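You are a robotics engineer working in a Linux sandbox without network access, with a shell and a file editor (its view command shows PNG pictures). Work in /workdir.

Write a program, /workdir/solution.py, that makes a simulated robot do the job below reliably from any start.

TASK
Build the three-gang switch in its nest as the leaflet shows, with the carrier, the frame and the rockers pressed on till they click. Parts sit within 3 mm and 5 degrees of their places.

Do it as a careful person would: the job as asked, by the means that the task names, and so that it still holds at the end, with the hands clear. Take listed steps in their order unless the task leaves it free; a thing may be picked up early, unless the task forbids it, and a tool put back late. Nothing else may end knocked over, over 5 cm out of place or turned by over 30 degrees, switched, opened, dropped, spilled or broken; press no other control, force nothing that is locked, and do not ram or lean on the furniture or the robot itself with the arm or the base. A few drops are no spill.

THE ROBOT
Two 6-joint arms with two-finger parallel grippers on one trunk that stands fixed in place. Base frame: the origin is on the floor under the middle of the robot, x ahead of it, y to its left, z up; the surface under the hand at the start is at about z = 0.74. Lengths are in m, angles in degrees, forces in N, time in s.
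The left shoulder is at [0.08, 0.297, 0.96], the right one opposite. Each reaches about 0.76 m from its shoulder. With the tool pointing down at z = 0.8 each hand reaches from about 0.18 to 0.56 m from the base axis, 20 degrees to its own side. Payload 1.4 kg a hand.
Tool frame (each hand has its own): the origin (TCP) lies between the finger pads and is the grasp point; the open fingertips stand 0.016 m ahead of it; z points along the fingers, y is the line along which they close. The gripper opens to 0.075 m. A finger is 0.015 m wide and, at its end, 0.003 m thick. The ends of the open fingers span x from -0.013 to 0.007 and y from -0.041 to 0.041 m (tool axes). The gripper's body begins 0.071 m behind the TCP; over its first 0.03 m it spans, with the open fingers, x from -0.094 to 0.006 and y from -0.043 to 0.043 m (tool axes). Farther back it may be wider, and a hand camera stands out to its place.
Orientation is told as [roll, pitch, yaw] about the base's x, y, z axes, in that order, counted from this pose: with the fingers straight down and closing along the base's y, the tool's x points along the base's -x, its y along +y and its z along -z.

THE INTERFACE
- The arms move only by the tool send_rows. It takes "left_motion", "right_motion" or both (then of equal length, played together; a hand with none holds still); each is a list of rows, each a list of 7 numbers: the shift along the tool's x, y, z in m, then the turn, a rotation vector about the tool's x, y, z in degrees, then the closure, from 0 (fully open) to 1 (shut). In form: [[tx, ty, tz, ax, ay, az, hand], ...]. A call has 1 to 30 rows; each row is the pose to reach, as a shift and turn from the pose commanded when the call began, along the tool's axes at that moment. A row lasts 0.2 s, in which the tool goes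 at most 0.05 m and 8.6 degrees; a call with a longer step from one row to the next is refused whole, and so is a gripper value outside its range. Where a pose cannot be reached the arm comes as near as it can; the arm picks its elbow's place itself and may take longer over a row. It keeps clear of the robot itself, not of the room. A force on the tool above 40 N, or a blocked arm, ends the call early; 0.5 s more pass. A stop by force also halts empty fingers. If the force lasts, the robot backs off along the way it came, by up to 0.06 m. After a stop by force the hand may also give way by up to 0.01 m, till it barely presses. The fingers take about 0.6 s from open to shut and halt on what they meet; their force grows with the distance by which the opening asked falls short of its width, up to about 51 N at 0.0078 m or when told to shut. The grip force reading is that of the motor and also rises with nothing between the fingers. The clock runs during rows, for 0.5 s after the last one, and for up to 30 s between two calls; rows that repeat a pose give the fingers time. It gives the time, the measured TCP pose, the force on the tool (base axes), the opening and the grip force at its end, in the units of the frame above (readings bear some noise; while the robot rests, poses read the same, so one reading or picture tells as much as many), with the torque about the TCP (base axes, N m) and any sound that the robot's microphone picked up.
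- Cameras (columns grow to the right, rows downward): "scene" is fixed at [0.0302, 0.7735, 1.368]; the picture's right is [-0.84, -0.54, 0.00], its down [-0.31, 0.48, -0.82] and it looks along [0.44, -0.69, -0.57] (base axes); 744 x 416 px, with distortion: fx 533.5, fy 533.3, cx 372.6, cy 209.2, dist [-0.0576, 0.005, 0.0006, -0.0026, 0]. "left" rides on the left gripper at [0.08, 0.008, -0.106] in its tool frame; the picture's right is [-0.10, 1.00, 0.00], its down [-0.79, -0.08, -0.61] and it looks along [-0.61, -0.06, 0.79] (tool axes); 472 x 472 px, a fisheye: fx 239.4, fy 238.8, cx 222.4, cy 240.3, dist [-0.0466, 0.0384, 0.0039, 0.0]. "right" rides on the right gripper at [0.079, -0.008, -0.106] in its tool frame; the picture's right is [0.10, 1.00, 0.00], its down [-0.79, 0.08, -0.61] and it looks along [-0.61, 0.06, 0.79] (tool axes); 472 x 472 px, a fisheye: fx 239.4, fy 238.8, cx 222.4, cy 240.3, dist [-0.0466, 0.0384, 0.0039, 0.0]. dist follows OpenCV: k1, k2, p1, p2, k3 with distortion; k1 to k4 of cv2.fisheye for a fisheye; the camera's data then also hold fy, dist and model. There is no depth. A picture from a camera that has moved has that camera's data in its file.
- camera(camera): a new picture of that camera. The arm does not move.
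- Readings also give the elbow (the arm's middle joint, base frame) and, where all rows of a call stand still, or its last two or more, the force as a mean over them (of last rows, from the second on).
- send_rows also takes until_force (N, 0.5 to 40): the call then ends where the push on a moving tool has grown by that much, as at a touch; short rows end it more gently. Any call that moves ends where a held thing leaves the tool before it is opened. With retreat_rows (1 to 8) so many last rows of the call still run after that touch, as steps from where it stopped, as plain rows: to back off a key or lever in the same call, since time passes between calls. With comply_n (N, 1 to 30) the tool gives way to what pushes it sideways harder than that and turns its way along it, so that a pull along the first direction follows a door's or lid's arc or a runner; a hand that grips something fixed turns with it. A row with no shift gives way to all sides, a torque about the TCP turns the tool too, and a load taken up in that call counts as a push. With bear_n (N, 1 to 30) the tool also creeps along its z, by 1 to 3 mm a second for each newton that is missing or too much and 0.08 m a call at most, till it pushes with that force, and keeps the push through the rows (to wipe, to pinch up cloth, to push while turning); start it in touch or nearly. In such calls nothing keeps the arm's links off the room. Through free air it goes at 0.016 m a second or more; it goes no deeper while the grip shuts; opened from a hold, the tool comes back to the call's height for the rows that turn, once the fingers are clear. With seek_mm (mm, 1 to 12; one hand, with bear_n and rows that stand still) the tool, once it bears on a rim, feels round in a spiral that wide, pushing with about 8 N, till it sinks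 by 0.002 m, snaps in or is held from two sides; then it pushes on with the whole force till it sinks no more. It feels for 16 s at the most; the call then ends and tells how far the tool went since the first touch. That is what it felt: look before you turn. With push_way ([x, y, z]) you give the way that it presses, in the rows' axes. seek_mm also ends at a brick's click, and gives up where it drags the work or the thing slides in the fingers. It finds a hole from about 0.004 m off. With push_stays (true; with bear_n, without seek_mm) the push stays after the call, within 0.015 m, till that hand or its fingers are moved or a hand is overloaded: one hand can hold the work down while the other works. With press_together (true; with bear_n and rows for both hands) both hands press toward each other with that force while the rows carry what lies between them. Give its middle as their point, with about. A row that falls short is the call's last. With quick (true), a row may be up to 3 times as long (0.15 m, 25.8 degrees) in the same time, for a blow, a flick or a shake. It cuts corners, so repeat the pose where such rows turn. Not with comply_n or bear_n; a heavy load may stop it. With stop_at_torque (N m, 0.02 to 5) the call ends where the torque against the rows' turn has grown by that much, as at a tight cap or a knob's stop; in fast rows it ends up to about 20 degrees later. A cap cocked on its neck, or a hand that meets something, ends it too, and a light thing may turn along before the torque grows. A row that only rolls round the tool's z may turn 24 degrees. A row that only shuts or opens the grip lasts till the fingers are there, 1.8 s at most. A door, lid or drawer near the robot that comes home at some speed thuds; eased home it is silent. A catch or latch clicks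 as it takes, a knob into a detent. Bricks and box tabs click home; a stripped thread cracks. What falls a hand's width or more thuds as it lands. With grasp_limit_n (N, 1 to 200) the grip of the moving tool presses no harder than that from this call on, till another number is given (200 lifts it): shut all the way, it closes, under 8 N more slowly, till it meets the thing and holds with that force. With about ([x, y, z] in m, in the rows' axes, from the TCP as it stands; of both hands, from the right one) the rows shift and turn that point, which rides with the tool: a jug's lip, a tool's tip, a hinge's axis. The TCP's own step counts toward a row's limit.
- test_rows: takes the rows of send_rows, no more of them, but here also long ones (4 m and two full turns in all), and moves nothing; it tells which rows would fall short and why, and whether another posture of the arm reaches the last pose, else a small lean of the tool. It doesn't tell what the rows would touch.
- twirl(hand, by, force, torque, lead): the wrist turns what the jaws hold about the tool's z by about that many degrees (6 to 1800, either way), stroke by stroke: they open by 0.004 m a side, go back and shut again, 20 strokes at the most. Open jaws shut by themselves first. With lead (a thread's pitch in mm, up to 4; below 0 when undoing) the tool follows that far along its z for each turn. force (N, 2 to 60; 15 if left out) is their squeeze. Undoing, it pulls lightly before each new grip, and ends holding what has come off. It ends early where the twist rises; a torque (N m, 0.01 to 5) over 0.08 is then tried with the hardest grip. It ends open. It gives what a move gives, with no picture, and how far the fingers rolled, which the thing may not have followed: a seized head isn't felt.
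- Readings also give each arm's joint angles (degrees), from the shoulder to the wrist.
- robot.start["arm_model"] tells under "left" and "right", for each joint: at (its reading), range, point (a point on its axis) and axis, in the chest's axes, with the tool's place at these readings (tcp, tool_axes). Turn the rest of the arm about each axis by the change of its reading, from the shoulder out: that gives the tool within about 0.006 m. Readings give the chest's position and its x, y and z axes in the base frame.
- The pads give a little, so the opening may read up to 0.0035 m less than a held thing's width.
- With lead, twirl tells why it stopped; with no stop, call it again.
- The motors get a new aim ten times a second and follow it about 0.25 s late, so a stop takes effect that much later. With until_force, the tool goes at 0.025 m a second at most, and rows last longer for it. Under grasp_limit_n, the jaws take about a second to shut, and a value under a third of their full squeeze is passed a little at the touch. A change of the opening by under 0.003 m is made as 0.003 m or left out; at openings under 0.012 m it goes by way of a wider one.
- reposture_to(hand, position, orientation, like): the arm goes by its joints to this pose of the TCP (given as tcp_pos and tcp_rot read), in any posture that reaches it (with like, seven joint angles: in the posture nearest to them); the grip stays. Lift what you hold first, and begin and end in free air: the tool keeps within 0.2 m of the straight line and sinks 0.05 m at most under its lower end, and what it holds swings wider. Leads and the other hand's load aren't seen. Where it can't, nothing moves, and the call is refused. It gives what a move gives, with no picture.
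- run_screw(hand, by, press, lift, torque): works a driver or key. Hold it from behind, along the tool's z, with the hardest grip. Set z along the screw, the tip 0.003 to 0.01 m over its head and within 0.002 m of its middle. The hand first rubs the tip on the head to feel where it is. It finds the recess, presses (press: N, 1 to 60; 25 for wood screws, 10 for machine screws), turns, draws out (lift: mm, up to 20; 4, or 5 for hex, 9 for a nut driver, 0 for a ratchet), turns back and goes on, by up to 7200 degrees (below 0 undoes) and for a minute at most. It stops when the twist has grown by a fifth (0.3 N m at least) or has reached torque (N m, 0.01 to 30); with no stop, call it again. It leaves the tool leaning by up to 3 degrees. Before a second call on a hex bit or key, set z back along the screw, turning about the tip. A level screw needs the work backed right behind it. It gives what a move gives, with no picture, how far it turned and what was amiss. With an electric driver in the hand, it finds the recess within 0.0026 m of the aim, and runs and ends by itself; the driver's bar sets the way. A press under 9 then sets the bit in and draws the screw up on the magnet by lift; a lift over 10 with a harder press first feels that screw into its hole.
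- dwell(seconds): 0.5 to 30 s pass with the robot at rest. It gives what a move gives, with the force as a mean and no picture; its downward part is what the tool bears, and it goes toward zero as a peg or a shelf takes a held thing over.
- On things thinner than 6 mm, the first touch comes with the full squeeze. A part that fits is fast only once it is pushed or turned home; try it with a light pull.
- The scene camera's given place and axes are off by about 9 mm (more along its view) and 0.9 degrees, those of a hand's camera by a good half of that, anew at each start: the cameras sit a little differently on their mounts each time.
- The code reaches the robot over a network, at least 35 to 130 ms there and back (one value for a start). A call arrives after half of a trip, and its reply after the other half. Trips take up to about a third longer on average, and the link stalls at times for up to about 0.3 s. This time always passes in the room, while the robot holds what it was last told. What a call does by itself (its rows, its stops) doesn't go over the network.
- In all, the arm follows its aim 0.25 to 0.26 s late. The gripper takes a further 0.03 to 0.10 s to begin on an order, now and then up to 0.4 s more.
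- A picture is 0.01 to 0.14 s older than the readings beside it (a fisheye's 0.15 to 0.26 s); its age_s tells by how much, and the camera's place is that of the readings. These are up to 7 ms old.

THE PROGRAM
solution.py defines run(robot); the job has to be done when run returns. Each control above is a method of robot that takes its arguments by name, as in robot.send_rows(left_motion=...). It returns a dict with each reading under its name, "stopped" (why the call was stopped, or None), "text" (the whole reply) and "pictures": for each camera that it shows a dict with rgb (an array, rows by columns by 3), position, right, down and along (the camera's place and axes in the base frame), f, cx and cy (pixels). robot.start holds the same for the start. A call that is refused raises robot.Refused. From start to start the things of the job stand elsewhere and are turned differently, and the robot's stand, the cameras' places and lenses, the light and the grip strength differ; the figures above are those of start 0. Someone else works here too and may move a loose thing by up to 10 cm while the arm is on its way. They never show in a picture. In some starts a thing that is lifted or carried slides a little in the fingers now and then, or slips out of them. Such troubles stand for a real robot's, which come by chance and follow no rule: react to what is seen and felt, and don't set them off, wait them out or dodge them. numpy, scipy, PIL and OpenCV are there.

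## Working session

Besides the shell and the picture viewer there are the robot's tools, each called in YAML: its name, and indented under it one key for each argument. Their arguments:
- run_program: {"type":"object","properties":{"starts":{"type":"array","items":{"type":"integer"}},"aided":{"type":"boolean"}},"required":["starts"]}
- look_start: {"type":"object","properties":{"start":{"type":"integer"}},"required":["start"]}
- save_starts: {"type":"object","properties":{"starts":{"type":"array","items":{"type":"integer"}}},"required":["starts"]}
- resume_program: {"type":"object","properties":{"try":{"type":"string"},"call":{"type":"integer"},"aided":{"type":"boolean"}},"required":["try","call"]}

Start 0 reads:
time_s: 0.0
left_tcp_pos: [0.3443, 0.2454, 0.9662]
left_tcp_rot: [-0.1, -0.1, 0.0]
left_ft_force: [-1.2, -0.3, 0.3]
left_torque: [0.02, 0.0, 0.03]
left_width: 0.075
left_grip_force: 0.1
left_joint angles: [9.4, 13.2, 0.0, 92.9, 73.8, 90.0, 9.4]
left_elbow: [0.139, 0.287, 1.2172]
right_tcp_pos: [0.2938, -0.4156, 0.9641]
right_tcp_rot: [-0.7, 0.0, -0.1]
right_ft_force: [0.8, -0.3, 0.3]
right_torque: [-0.04, -0.01, 0.04]
right_width: 0.075
right_grip_force: 0.1
right_joint angles: [-22.3, 6.1, 0.0, 101.7, 71.9, 90.6, -22.2]
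right_elbow: [0.1051, -0.3181, 1.2219]
chest position: [-0.0002, -0.0001, 0.9597]
chest axes: [[1.0, 0.0, 0.0], [0.0, 1.0, 0.0], [0.0, 0.0, 1.0]]
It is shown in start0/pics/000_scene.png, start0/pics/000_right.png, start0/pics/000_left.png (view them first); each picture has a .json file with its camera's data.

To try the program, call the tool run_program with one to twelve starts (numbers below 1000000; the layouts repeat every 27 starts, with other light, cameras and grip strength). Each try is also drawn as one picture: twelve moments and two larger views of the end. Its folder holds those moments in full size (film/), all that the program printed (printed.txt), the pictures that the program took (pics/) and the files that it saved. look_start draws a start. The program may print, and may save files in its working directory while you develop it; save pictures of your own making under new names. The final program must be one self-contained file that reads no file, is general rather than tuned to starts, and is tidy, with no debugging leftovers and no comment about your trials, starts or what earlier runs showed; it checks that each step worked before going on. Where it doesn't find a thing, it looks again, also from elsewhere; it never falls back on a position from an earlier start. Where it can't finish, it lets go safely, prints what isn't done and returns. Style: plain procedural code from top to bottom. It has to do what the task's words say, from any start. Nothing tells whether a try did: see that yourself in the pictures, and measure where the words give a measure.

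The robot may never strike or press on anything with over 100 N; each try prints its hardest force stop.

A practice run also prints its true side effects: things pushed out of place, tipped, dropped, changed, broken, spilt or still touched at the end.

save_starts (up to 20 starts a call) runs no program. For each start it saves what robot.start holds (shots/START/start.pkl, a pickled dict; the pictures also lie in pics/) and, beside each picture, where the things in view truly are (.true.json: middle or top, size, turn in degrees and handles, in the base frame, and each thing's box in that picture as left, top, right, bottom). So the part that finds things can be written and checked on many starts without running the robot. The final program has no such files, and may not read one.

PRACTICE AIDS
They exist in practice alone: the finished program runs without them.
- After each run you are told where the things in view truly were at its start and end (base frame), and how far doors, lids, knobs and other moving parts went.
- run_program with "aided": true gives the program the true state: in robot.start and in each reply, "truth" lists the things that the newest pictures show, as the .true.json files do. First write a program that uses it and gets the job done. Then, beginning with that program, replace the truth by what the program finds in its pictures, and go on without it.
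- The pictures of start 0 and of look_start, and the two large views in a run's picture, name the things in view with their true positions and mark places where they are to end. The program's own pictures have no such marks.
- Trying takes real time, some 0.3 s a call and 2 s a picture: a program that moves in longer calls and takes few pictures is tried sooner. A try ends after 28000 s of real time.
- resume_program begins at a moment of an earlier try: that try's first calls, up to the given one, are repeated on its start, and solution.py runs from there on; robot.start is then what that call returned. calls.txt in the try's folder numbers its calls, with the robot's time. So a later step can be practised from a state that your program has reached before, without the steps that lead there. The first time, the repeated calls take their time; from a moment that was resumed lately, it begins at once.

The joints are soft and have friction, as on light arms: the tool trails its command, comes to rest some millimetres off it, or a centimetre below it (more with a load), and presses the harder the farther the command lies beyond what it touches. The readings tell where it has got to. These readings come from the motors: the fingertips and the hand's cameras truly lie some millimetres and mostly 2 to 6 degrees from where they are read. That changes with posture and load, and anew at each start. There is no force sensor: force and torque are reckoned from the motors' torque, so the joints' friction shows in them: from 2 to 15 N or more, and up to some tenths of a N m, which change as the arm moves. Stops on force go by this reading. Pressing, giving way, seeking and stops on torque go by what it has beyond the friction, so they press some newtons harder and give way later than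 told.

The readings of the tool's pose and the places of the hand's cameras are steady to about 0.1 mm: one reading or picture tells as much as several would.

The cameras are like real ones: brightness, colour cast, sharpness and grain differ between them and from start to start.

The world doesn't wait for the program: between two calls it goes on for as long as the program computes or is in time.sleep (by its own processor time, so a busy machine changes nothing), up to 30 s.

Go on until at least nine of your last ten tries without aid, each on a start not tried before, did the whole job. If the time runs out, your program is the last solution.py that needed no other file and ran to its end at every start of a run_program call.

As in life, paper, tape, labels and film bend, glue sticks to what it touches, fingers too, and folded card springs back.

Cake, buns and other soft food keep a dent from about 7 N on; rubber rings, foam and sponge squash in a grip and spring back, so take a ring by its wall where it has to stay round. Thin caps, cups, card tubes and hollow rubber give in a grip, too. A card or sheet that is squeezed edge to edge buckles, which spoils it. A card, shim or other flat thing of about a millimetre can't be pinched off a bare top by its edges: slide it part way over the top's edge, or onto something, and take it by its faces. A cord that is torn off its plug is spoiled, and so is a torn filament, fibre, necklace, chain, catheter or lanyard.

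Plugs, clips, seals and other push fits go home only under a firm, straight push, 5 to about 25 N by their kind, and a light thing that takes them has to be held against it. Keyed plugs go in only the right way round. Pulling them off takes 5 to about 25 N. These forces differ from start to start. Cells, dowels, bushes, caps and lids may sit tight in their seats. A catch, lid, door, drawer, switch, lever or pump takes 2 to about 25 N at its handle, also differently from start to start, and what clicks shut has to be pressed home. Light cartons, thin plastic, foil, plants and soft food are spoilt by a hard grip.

```bash
cd /workdir; ls -laR . | head -50; cat start0/pics/*.json; nproc; free -g; python3 -c "import cv2, scipy, numpy; print(cv2.__version__, scipy.__version__, numpy.__version__)"; pip list 2>/dev/null
```

```text
.:
total 16
drwxr-xr-x  4 agent agent 4096 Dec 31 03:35 .
drwxr-xr-x 22 root  root  4096 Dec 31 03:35 ..
drwxr-xr-x  2 agent agent 4096 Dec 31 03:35 pics
drwxr-xr-x  3 agent agent 4096 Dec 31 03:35 start0

./pics:
total 8
drwxr-xr-x 2 agent agent 4096 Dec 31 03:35 .
drwxr-xr-x 4 agent agent 4096 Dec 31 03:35 ..

./start0:
total 12
drwxr-xr-x 3 agent agent 4096 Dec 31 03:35 .
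drwxr-xr-x 4 agent agent 4096 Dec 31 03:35 ..
drwxr-xr-x 2 agent agent 4096 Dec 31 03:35 pics

./start0/pics:
total 1044
drwxr-xr-x 2 agent agent   4096 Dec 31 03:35 .
drwxr-xr-x 3 agent agent   4096 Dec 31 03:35 ..
-rw-r--r-- 1 agent agent    272 Jan  1  1970 000_left.json
-rw-r--r-- 1 agent agent 284000 Jan  1  1970 000_left.png
-rw-r--r-- 1 agent agent    271 Jan  1  1970 000_right.json
-rw-r--r-- 1 agent agent 336819 Jan  1  1970 000_right.png
-rw-r--r-- 1 agent agent    276 Jan  1  1970 000_scene.json
-rw-r--r-- 1 agent agent 420391 Jan  1  1970 000_scene.png
{"position": [0.2642, 0.253, 1.0724], "right": [0.0973, 0.9952, -0.0016], "down": [0.7855, -0.0757, 0.6142], "along": [0.6112, -0.0611, -0.7891], "f": 239.4, "cx": 222.4, "cy": 240.3, "fy": 238.8, "dist": [-0.0466, 0.0384, 0.0039, 0.0], "model": "fisheye", "age_s": 0.223}{"position": [0.2143, -0.4217, 1.0716], "right": [-0.0965, 0.9953, -0.0127], "down": [0.7865, 0.0841, 0.6118], "along": [0.61, 0.0491, -0.7909], "f": 239.4, "cx": 222.4, "cy": 240.3, "fy": 238.8, "dist": [-0.0466, 0.0384, 0.0039, 0.0], "model": "fisheye", "age_s": 0.173}{"position": [0.0302, 0.7735, 1.368], "right": [-0.8412, -0.5407, 0.0], "down": [-0.3101, 0.4825, -0.8191], "along": [0.4429, -0.6891, -0.5736], "f": 533.5, "cx": 372.6, "cy": 209.2, "fy": 533.3, "dist": [-0.0576, 0.005, 0.0006, -0.0026, 0], "model": "radial", "age_s": 0.087}2
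               total        used        free      shared  buff/cache   available
Mem:               3           0           3           0           0           3
Swap:              0           0           0
4.12.0 1.16.1 2.3.5
```

View /workdir/start0/pics/000_scene.png

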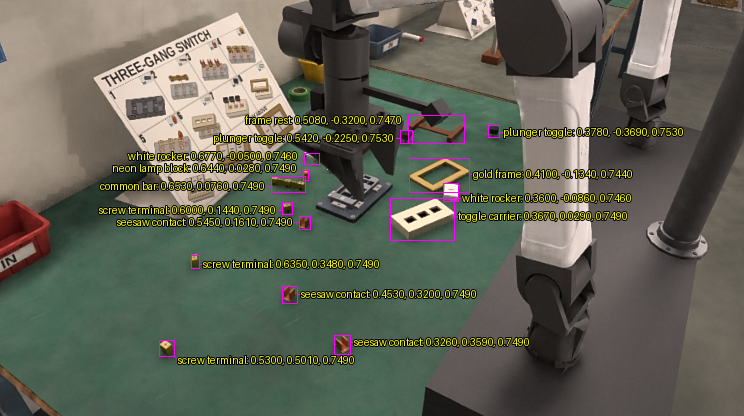

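View /workdir/start0/pics/000_right.png

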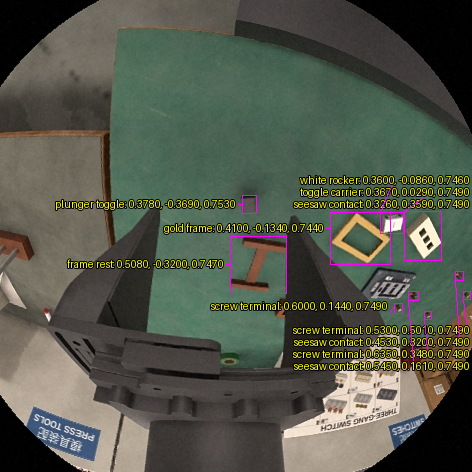

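View /workdir/start0/pics/000_left.png

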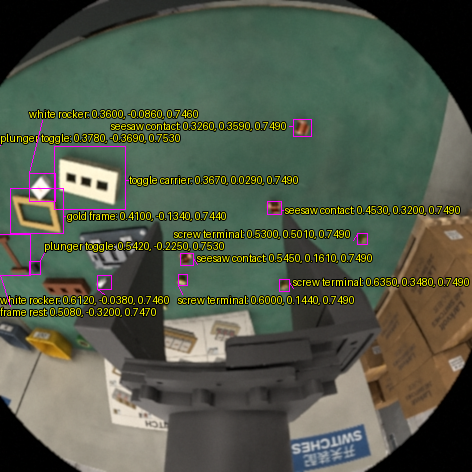

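save_starts:
  starts: [0,1,2,3,4,5,6,7,8,9,10,11,12,13,14,15,16,17,18,19]

```text
shots/0: start.pkl, pics/000_scene.true.json, pics/000_right.true.json, pics/000_left.true.json
shots/1: start.pkl, pics/000_scene.true.json, pics/000_right.true.json, pics/000_left.true.json
shots/2: start.pkl, pics/000_scene.true.json, pics/000_right.true.json, pics/000_left.true.json
shots/3: start.pkl, pics/000_scene.true.json, pics/000_right.true.json, pics/000_left.true.json
shots/4: start.pkl, pics/000_scene.true.json, pics/000_right.true.json, pics/000_left.true.json
shots/5: start.pkl, pics/000_scene.true.json, pics/000_right.true.json, pics/000_left.true.json
shots/6: start.pkl, pics/000_scene.true.json, pics/000_right.true.json, pics/000_left.true.json
shots/7: start.pkl, pics/000_scene.true.json, pics/000_right.true.json, pics/000_left.true.json
shots/8: start.pkl, pics/000_scene.true.json, pics/000_right.true.json, pics/000_left.true.json
shots/9: start.pkl, pics/000_scene.true.json, pics/000_right.true.json, pics/000_left.true.json
shots/10: start.pkl, pics/000_scene.true.json, pics/000_right.true.json, pics/000_left.true.json
shots/11: start.pkl, pics/000_scene.true.json, pics/000_right.true.json, pics/000_left.true.json
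shots/12: start.pkl, pics/000_scene.true.json, pics/000_right.true.json, pics/000_left.true.json
shots/13: start.pkl, pics/000_scene.true.json, pics/000_right.true.json, pics/000_left.true.json
shots/14: start.pkl, pics/000_scene.true.json, pics/000_right.true.json, pics/000_left.true.json
shots/15: start.pkl, pics/000_scene.true.json, pics/000_right.true.json, pics/000_left.true.json
shots/16: start.pkl, pics/000_scene.true.json, pics/000_right.true.json, pics/000_left.true.json
shots/17: start.pkl, pics/000_scene.true.json, pics/000_right.true.json, pics/000_left.true.json
shots/18: start.pkl, pics/000_scene.true.json, pics/000_right.true.json, pics/000_left.true.json
shots/19: start.pkl, pics/000_scene.true.json, pics/000_right.true.json, pics/000_left.true.json
```

```bash
cd /workdir; ls -R shots/0; cat shots/0/pics/000_scene.true.json; echo; python3 -c "
import pickle
d=pickle.load(open('shots/0/start.pkl','rb'))
for k,v in d.items():
    if k!='pictures': print(k, ':', v)
for k,v in d['pictures'].items():
    print(k, {a:(b if a!='rgb' else b.shape) for a,b in v.items()})
"
```

```text
shots/0:
pics
start.pkl

shots/0/pics:
000_left.json
000_left.png
000_left.true.json
000_right.json
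000_right.png
000_right.true.json
000_scene.json
000_scene.png
000_scene.true.json
{"time_s": 0.0, "things": [{"name": "common bar", "centre": [0.653, 0.076, 0.749], "size": [0.072, 0.009, 0.018], "yaw": 15.0, "tilt": 0, "foot_top_z": [0.74, 0.758], "box": [271, 176, 305, 192]}, {"name": "neon lamp block", "centre": [0.644, 0.028, 0.749], "size": [0.008, 0.014, 0.018], "yaw": 40.0, "tilt": 0, "foot_top_z": [0.74, 0.758], "box": [303, 170, 308, 180]}, {"name": "screw terminal", "centre": [0.6, 0.144, 0.749], "size": [0.014, 0.01, 0.018], "yaw": -125.0, "tilt": 0, "foot_top_z": [0.74, 0.758], "box": [282, 202, 292, 214]}, {"name": "seesaw contact", "centre": [0.326, 0.359, 0.749], "size": [0.012, 0.021, 0.018], "yaw": -108.0, "tilt": 0, "foot_top_z": [0.74, 0.758], "box": [334, 335, 350, 354]}, {"name": "plunger toggle", "centre": [0.542, -0.225, 0.753], "size": [0.024, 0.02, 0.026], "yaw": -173.0, "tilt": 0, "foot_top_z": [0.74, 0.766], "box": [400, 130, 412, 143]}, {"name": "screw terminal", "centre": [0.53, 0.501, 0.749], "size": [0.014, 0.01, 0.018], "yaw": -2.0, "tilt": 0, "foot_top_z": [0.74, 0.758], "box": [159, 340, 174, 356]}, {"name": "seesaw contact", "centre": [0.453, 0.32, 0.749], "size": [0.012, 0.021, 0.018], "yaw": 1.0, "tilt": 0, "foot_top_z": [0.74, 0.758], "box": [282, 286, 297, 303]}, {"name": "plunger toggle", "centre": [0.378, -0.369, 0.753], "size": [0.024, 0.02, 0.026], "yaw": 17.0, "tilt": 0, "foot_top_z": [0.74, 0.766], "box": [488, 125, 499, 137]}, {"name": "screw terminal", "centre": [0.635, 0.348, 0.749], "size": [0.014, 0.01, 0.018], "yaw": -46.0, "tilt": 0, "foot_top_z": [0.74, 0.758], "box": [191, 255, 199, 268]}, {"name": "seesaw contact", "centre": [0.545, 0.161, 0.749], "size": [0.012, 0.021, 0.018], "yaw": 6.0, "tilt": 0, "foot_top_z": [0.74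, 0.758], "box": [299, 216, 310, 229]}, {"name": "toggle carrier", "centre": [0.367, 0.029, 0.749], "size": [0.109, 0.057, 0.018], "yaw": -115.0, "tilt": 0, "foot_top_z": [0.74, 0.758], "box": [390, 198, 454, 240]}, {"name": "gold frame", "centre": [0.41, -0.134, 0.744], "size": [0.118, 0.072, 0.009], "yaw": 74.0, "tilt": 0, "foot_top_z": [0.74, 0.749], "box": [409, 158, 469, 192]}, {"name": "white rocker", "centre": [0.677, -0.05, 0.746], "size": [0.029, 0.044, 0.012], "yaw": -100.0, "tilt": 0, "foot_top_z": [0.74, 0.752], "box": [304, 153, 319, 164]}, {"name": "white rocker", "centre": [0.612, -0.038, 0.746], "size": [0.029, 0.044, 0.012], "yaw": -159.0, "tilt": 0, "foot_top_z": [0.74, 0.752]}, {"name": "white rocker", "centre": [0.36, -0.086, 0.746], "size": [0.029, 0.044, 0.012], "yaw": 22.0, "tilt": 0, "foot_top_z": [0.74, 0.752], "box": [443, 183, 458, 201]}, {"name": "frame rest", "centre": [0.508, -0.32, 0.747], "size": [0.076, 0.116, 0.014], "yaw": -90.0, "tilt": 0, "foot_top_z": [0.74, 0.754], "box": [408, 115, 464, 143]}]}
stopped : None
text : time_s: 0.0
left_tcp_pos: [0.3443, 0.2454, 0.9662]
left_tcp_rot: [-0.1, -0.1, 0.0]
left_ft_force: [-1.2, -0.3, 0.3]
left_torque: [0.02, 0.0, 0.03]
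left_width: 0.075
left_grip_force: 0.1
left_joint angles: [9.4, 13.2, 0.0, 92.9, 73.8, 90.0, 9.4]
left_elbow: [0.139, 0.287, 1.2172]
right_tcp_pos: [0.2938, -0.4156, 0.9641]
right_tcp_rot: [-0.7, 0.0, -0.1]
right_ft_force: [0.8, -0.3, 0.3]
right_torque: [-0.04, -0.01, 0.04]
right_width: 0.075
right_grip_force: 0.1
right_joint angles: [-22.3, 6.1, 0.0, 101.7, 71.9, 90.6, -22.2]
right_elbow: [0.1051, -0.3181, 1.2219]
chest position: [-0.0002, -0.0001, 0.9597]
chest axes: [[1.0, 0.0, 0.0], [0.0, 1.0, 0.0], [0.0, 0.0, 1.0]]
time_s : 0.0
left_tcp_pos : [0.3443, 0.2454, 0.9662]
left_tcp_rot : [-0.1, -0.1, 0.0]
left_ft_force : [-1.2, -0.3, 0.3]
left_torque : [0.02, 0.0, 0.03]
left_width : 0.075
left_grip_force : 0.1
left_joint angles : [9.4, 13.2, 0.0, 92.9, 73.8, 90.0, 9.4]
left_elbow : [0.139, 0.287, 1.2172]
right_tcp_pos : [0.2938, -0.4156, 0.9641]
right_tcp_rot : [-0.7, 0.0, -0.1]
right_ft_force : [0.8, -0.3, 0.3]
right_torque : [-0.04, -0.01, 0.04]
right_width : 0.075
right_grip_force : 0.1
right_joint angles : [-22.3, 6.1, 0.0, 101.7, 71.9, 90.6, -22.2]
right_elbow : [0.1051, -0.3181, 1.2219]
chest position : [-0.0002, -0.0001, 0.9597]
chest axes : [[1.0, 0.0, 0.0], [0.0, 1.0, 0.0], [0.0, 0.0, 1.0]]
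arm_model : {'left': {'at': [9.42, 13.19, 0.0, 92.91, 73.78, 89.95, 9.43], 'range': [[-148.0, 173.0], [-88.0, 118.0], [0.0, 0.0], [2.0, 175.0], [-88.0, 88.0], [2.0, 178.0], [-118.0, 118.0]], 'point': [[0.06, 0.3, -0.0409], [0.0797, 0.2967, 0.0], [0.0797, 0.2967, 0.0], [0.1392, 0.2868, 0.257], [0.3878, 0.2456, 0.2467], [0.4269, 0.2391, 0.1728], [0.388, 0.2455, 0.1374]], 'axis': [[0.0, 0.0, -1.0], [0.1637, 0.9865, 0.0], [0.0, 0.0, 0.0], [0.1637, 0.9865, 0.0], [0.1637, 0.9865, 0.0], [0.9865, -0.1637, 0.002], [-0.0018, 0.0011, 1.0]], 'slides': [False, False, False, False, False, False, False], 'tcp': [0.3443, 0.2454, 0.0063], 'tool_axes': [[-1.0, -0.0001, -0.0018], [-0.0001, 1.0, -0.0011], [0.0018, -0.0011, -1.0]]}, 'right': {'at': [-22.28, 6.13, 0.0, 101.74, 71.87, 90.62, -22.22], 'range': [[-148.0, 173.0], [-88.0, 118.0], [0.0, 0.0], [2.0, 175.0], [-88.0, 88.0], [2.0, 178.0], [-118.0, 118.0]], 'point': [[0.06, -0.3, -0.0409], [0.0785, -0.3076, 0.0], [0.0785, -0.3076, 0.0], [0.1046, -0.3182, 0.2625], [0.3374, -0.4137, 0.2444], [0.3743, -0.4288, 0.1706], [0.3377, -0.4142, 0.1351]], 'axis': [[0.0, 0.0, 1.0], [0.3792, 0.9253, 0.0], [0.0, 0.0, 0.0], [0.3792, 0.9253, 0.0], [0.3792, 0.9253, 0.0], [-0.9253, 0.3792, -0.0047], [0.0002, -0.0118, -0.9999]], 'slides': [False, False, False, False, False, False, False], 'tcp': [0.2937, -0.4157, 0.0041], 'tool_axes': [[-1.0, 0.0012, -0.0002], [0.0012, 0.9999, -0.0118], [0.0002, -0.0118, -0.9999]]}}
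scene {'position': array([0.0302, 0.7735, 1.368 ]), 'right': array([-0.8412, -0.5407,  0.    ]), 'down': array([-0.3101,  0.4825, -0.8191]), 'along': array([ 0.4429, -0.6891, -0.5736]), 'f': 533.5, 'cx': 372.6, 'cy': 209.2, 'fy': 533.3, 'dist': array([-0.0576,  0.005 ,  0.0006, -0.0026,  0.    ]), 'model': 'radial', 'age_s': 0.087, 'rgb': (416, 744, 3)}
right {'position': array([ 0.2143, -0.4217,  1.0716]), 'right': array([-0.0965,  0.9953, -0.0127]), 'down': array([0.7865, 0.0841, 0.6118]), 'along': array([ 0.61  ,  0.0491, -0.7909]), 'f': 239.4, 'cx': 222.4, 'cy': 240.3, 'fy': 238.8, 'dist': array([-0.0466,  0.0384,  0.0039,  0.    ]), 'model': 'fisheye', 'age_s': 0.173, 'rgb': (472, 472, 3)}
left {'position': array([0.2642, 0.253 , 1.0724]), 'right': array([ 0.0973,  0.9952, -0.0016]), 'down': array([ 0.7855, -0.0757,  0.6142]), 'along': array([ 0.6112, -0.0611, -0.7891]), 'f': 239.4, 'cx': 222.4, 'cy': 240.3, 'fy': 238.8, 'dist': array([-0.0466,  0.0384,  0.0039,  0.    ]), 'model': 'fisheye', 'age_s': 0.223, 'rgb': (472, 472, 3)}
```

View /workdir/shots/0/pics/000_scene.png

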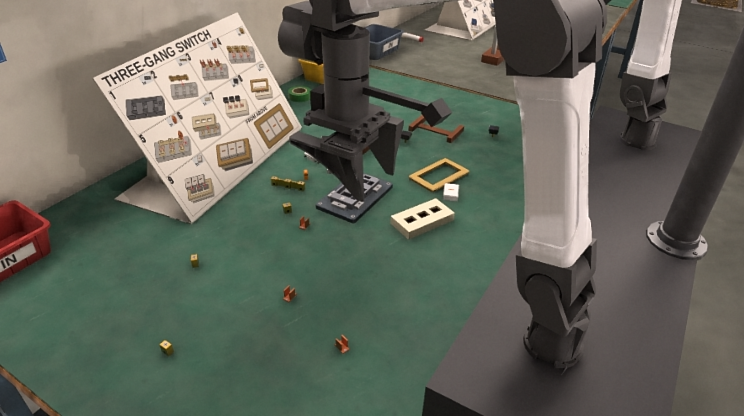

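```bash
cd /workdir; mkdir -p v; python3 -c "
import cv2, numpy as np
im=cv2.imread('shots/0/pics/000_scene.png')
src=np.float32([[93,76],[240,11],[302,127],[191,221]])
dst=np.float32([[0,0],[1200,0],[1200,850],[0,850]])
cv2.imwrite('v/leaf.png',cv2.warpPerspective(im,cv2.getPerspectiveTransform(src,dst),(1200,850),flags=cv2.INTER_CUBIC))
ims=[cv2.resize(cv2.imread(f'shots/{i}/pics/000_scene.png'),(496,277),interpolation=cv2.INTER_AREA) for i in range(20)]
cv2.imwrite('v/all.png',np.vstack([np.hstack(ims[i*4:i*4+4]) for i in range(5)]))
"
python3 - <<'E'
import json,glob
for s in range(20):
    th={}
    for c in ['scene','left','right']:
        for t in json.load(open(f'/workdir/shots/{s}/pics/000_{c}.true.json'))['things']:
            th[(t['name'],tuple(t['centre']))]=t
    print(s,len(th),sorted(set(k[0] for k in th)) if s<2 else '')
    if s<3:
        for k,t in sorted(th.items()): print('   ',t['name'],t['centre'],t['size'],t['yaw'],t['tilt'],{a:b for a,b in t.items() if a not in('name','centre','size','yaw','tilt','box')})
E
```

```text
0 16 ['common bar', 'frame rest', 'gold frame', 'neon lamp block', 'plunger toggle', 'screw terminal', 'seesaw contact', 'toggle carrier', 'white rocker']
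    common bar [0.653, 0.076, 0.749] [0.072, 0.009, 0.018] 15.0 0 {'foot_top_z': [0.74, 0.758]}
    frame rest [0.508, -0.32, 0.747] [0.076, 0.116, 0.014] -90.0 0 {'foot_top_z': [0.74, 0.754]}
    gold frame [0.41, -0.134, 0.744] [0.118, 0.072, 0.009] 74.0 0 {'foot_top_z': [0.74, 0.749]}
    neon lamp block [0.644, 0.028, 0.749] [0.008, 0.014, 0.018] 40.0 0 {'foot_top_z': [0.74, 0.758]}
    plunger toggle [0.378, -0.369, 0.753] [0.024, 0.02, 0.026] 17.0 0 {'foot_top_z': [0.74, 0.766]}
    plunger toggle [0.542, -0.225, 0.753] [0.024, 0.02, 0.026] -173.0 0 {'foot_top_z': [0.74, 0.766]}
    screw terminal [0.53, 0.501, 0.749] [0.014, 0.01, 0.018] -2.0 0 {'foot_top_z': [0.74, 0.758]}
    screw terminal [0.6, 0.144, 0.749] [0.014, 0.01, 0.018] -125.0 0 {'foot_top_z': [0.74, 0.758]}
    screw terminal [0.635, 0.348, 0.749] [0.014, 0.01, 0.018] -46.0 0 {'foot_top_z': [0.74, 0.758]}
    seesaw contact [0.326, 0.359, 0.749] [0.012, 0.021, 0.018] -108.0 0 {'foot_top_z': [0.74, 0.758]}
    seesaw contact [0.453, 0.32, 0.749] [0.012, 0.021, 0.018] 1.0 0 {'foot_top_z': [0.74, 0.758]}
    seesaw contact [0.545, 0.161, 0.749] [0.012, 0.021, 0.018] 6.0 0 {'foot_top_z': [0.74, 0.758]}
    toggle carrier [0.367, 0.029, 0.749] [0.109, 0.057, 0.018] -115.0 0 {'foot_top_z': [0.74, 0.758]}
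    white rocker [0.36, -0.086, 0.746] [0.029, 0.044, 0.012] 22.0 0 {'foot_top_z': [0.74, 0.752]}
    white rocker [0.612, -0.038, 0.746] [0.029, 0.044, 0.012] -159.0 0 {'foot_top_z': [0.74, 0.752]}
    white rocker [0.677, -0.05, 0.746] [0.029, 0.044, 0.012] -100.0 0 {'foot_top_z': [0.74, 0.752]}
1 16 ['common bar', 'gold frame', 'neon lamp block', 'plunger toggle', 'screw terminal', 'seesaw contact', 'toggle carrier', 'white rocker']
    common bar [0.467, 0.367, 0.749] [0.072, 0.009, 0.018] 105.0 0 {'foot_top_z': [0.74, 0.758]}
    gold frame [0.325, -0.363, 0.744] [0.118, 0.072, 0.009] 37.0 0 {'foot_top_z': [0.74, 0.749]}
    neon lamp block [0.567, 0.134, 0.749] [0.008, 0.014, 0.018] -114.0 0 {'foot_top_z': [0.74, 0.758]}
    plunger toggle [0.32, -0.101, 0.753] [0.024, 0.02, 0.026] 64.0 0 {'foot_top_z': [0.74, 0.766]}
    plunger toggle [0.362, -0.048, 0.753] [0.024, 0.02, 0.026] 148.0 0 {'foot_top_z': [0.74, 0.766]}
    plunger toggle [0.531, -0.085, 0.753] [0.024, 0.02, 0.026] -92.0 0 {'foot_top_z': [0.74, 0.766]}
    screw terminal [0.495, -0.117, 0.749] [0.014, 0.01, 0.018] 171.0 0 {'foot_top_z': [0.74, 0.758]}
    screw terminal [0.528, 0.143, 0.749] [0.014, 0.01, 0.018] 180.0 0 {'foot_top_z': [0.74, 0.758]}
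    screw terminal [0.656, 0.192, 0.749] [0.014, 0.01, 0.018] 142.0 0 {'foot_top_z': [0.74, 0.758]}
    seesaw contact [0.309, 0.12, 0.749] [0.012, 0.021, 0.018] 17.0 0 {'foot_top_z': [0.74, 0.758]}
    seesaw contact [0.419, -0.019, 0.749] [0.012, 0.021, 0.018] -109.0 0 {'foot_top_z': [0.74, 0.758]}
    seesaw contact [0.635, 0.442, 0.749] [0.012, 0.021, 0.018] 152.0 0 {'foot_top_z': [0.74, 0.758]}
    toggle carrier [0.282, 0.246, 0.749] [0.109, 0.057, 0.018] 59.0 0 {'foot_top_z': [0.74, 0.758]}
    white rocker [0.285, 0.01, 0.746] [0.029, 0.044, 0.012] 129.0 0 {'foot_top_z': [0.74, 0.752]}
    white rocker [0.447, 0.13, 0.746] [0.029, 0.044, 0.012] 39.0 0 {'foot_top_z': [0.74, 0.752]}
    white rocker [0.512, -0.186, 0.746] [0.029, 0.044, 0.012] -90.0 0 {'foot_top_z': [0.74, 0.752]}
2 16 
    common bar [0.553, 0.157, 0.749] [0.072, 0.009, 0.018] 162.0 0 {'foot_top_z': [0.74, 0.758]}
    gold frame [0.367, -0.237, 0.744] [0.118, 0.072, 0.009] -68.0 0 {'foot_top_z': [0.74, 0.749]}
    neon lamp block [0.632, 0.235, 0.749] [0.008, 0.014, 0.018] -19.0 0 {'foot_top_z': [0.74, 0.758]}
    plunger toggle [0.345, -0.078, 0.753] [0.024, 0.02, 0.026] 72.0 0 {'foot_top_z': [0.74, 0.766]}
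    plunger toggle [0.616, 0.081, 0.753] [0.024, 0.02, 0.026] 13.0 0 {'foot_top_z': [0.74, 0.766]}
    plunger toggle [0.633, 0.148, 0.753] [0.024, 0.02, 0.026] 171.0 0 {'foot_top_z': [0.74, 0.766]}
    screw terminal [0.539, -0.143, 0.749] [0.014, 0.01, 0.018] -109.0 0 {'foot_top_z': [0.74, 0.758]}
    screw terminal [0.581, -0.017, 0.749] [0.014, 0.01, 0.018] -54.0 0 {'foot_top_z': [0.74, 0.758]}
    screw terminal [0.635, -0.045, 0.749] [0.014, 0.01, 0.018] -168.0 0 {'foot_top_z': [0.74, 0.758]}
    seesaw contact [0.384, 0.107, 0.749] [0.012, 0.021, 0.018] 65.0 0 {'foot_top_z': [0.74, 0.758]}
    seesaw contact [0.471, 0.194, 0.749] [0.012, 0.021, 0.018] -98.0 0 {'foot_top_z': [0.74, 0.758]}
    seesaw contact [0.691, -0.13, 0.749] [0.012, 0.021, 0.018] 8.0 0 {'foot_top_z': [0.74, 0.758]}
    toggle carrier [0.552, 0.412, 0.749] [0.109, 0.057, 0.018] -38.0 0 {'foot_top_z': [0.74, 0.758]}
    white rocker [0.384, 0.055, 0.746] [0.029, 0.044, 0.012] -161.0 0 {'foot_top_z': [0.74, 0.752]}
    white rocker [0.436, -0.121, 0.746] [0.029, 0.044, 0.012] -179.0 0 {'foot_top_z': [0.74, 0.752]}
    white rocker [0.634, -0.317, 0.746] [0.029, 0.044, 0.012] 27.0 0 {'foot_top_z': [0.74, 0.752]}
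3 16 
4 16 
5 16 
6 16 
7 16 
8 16 
9 16 
10 16 
11 16 
12 16 
13 16 
14 16 
15 16 
16 16 
17 16 
18 16 
19 16 
```

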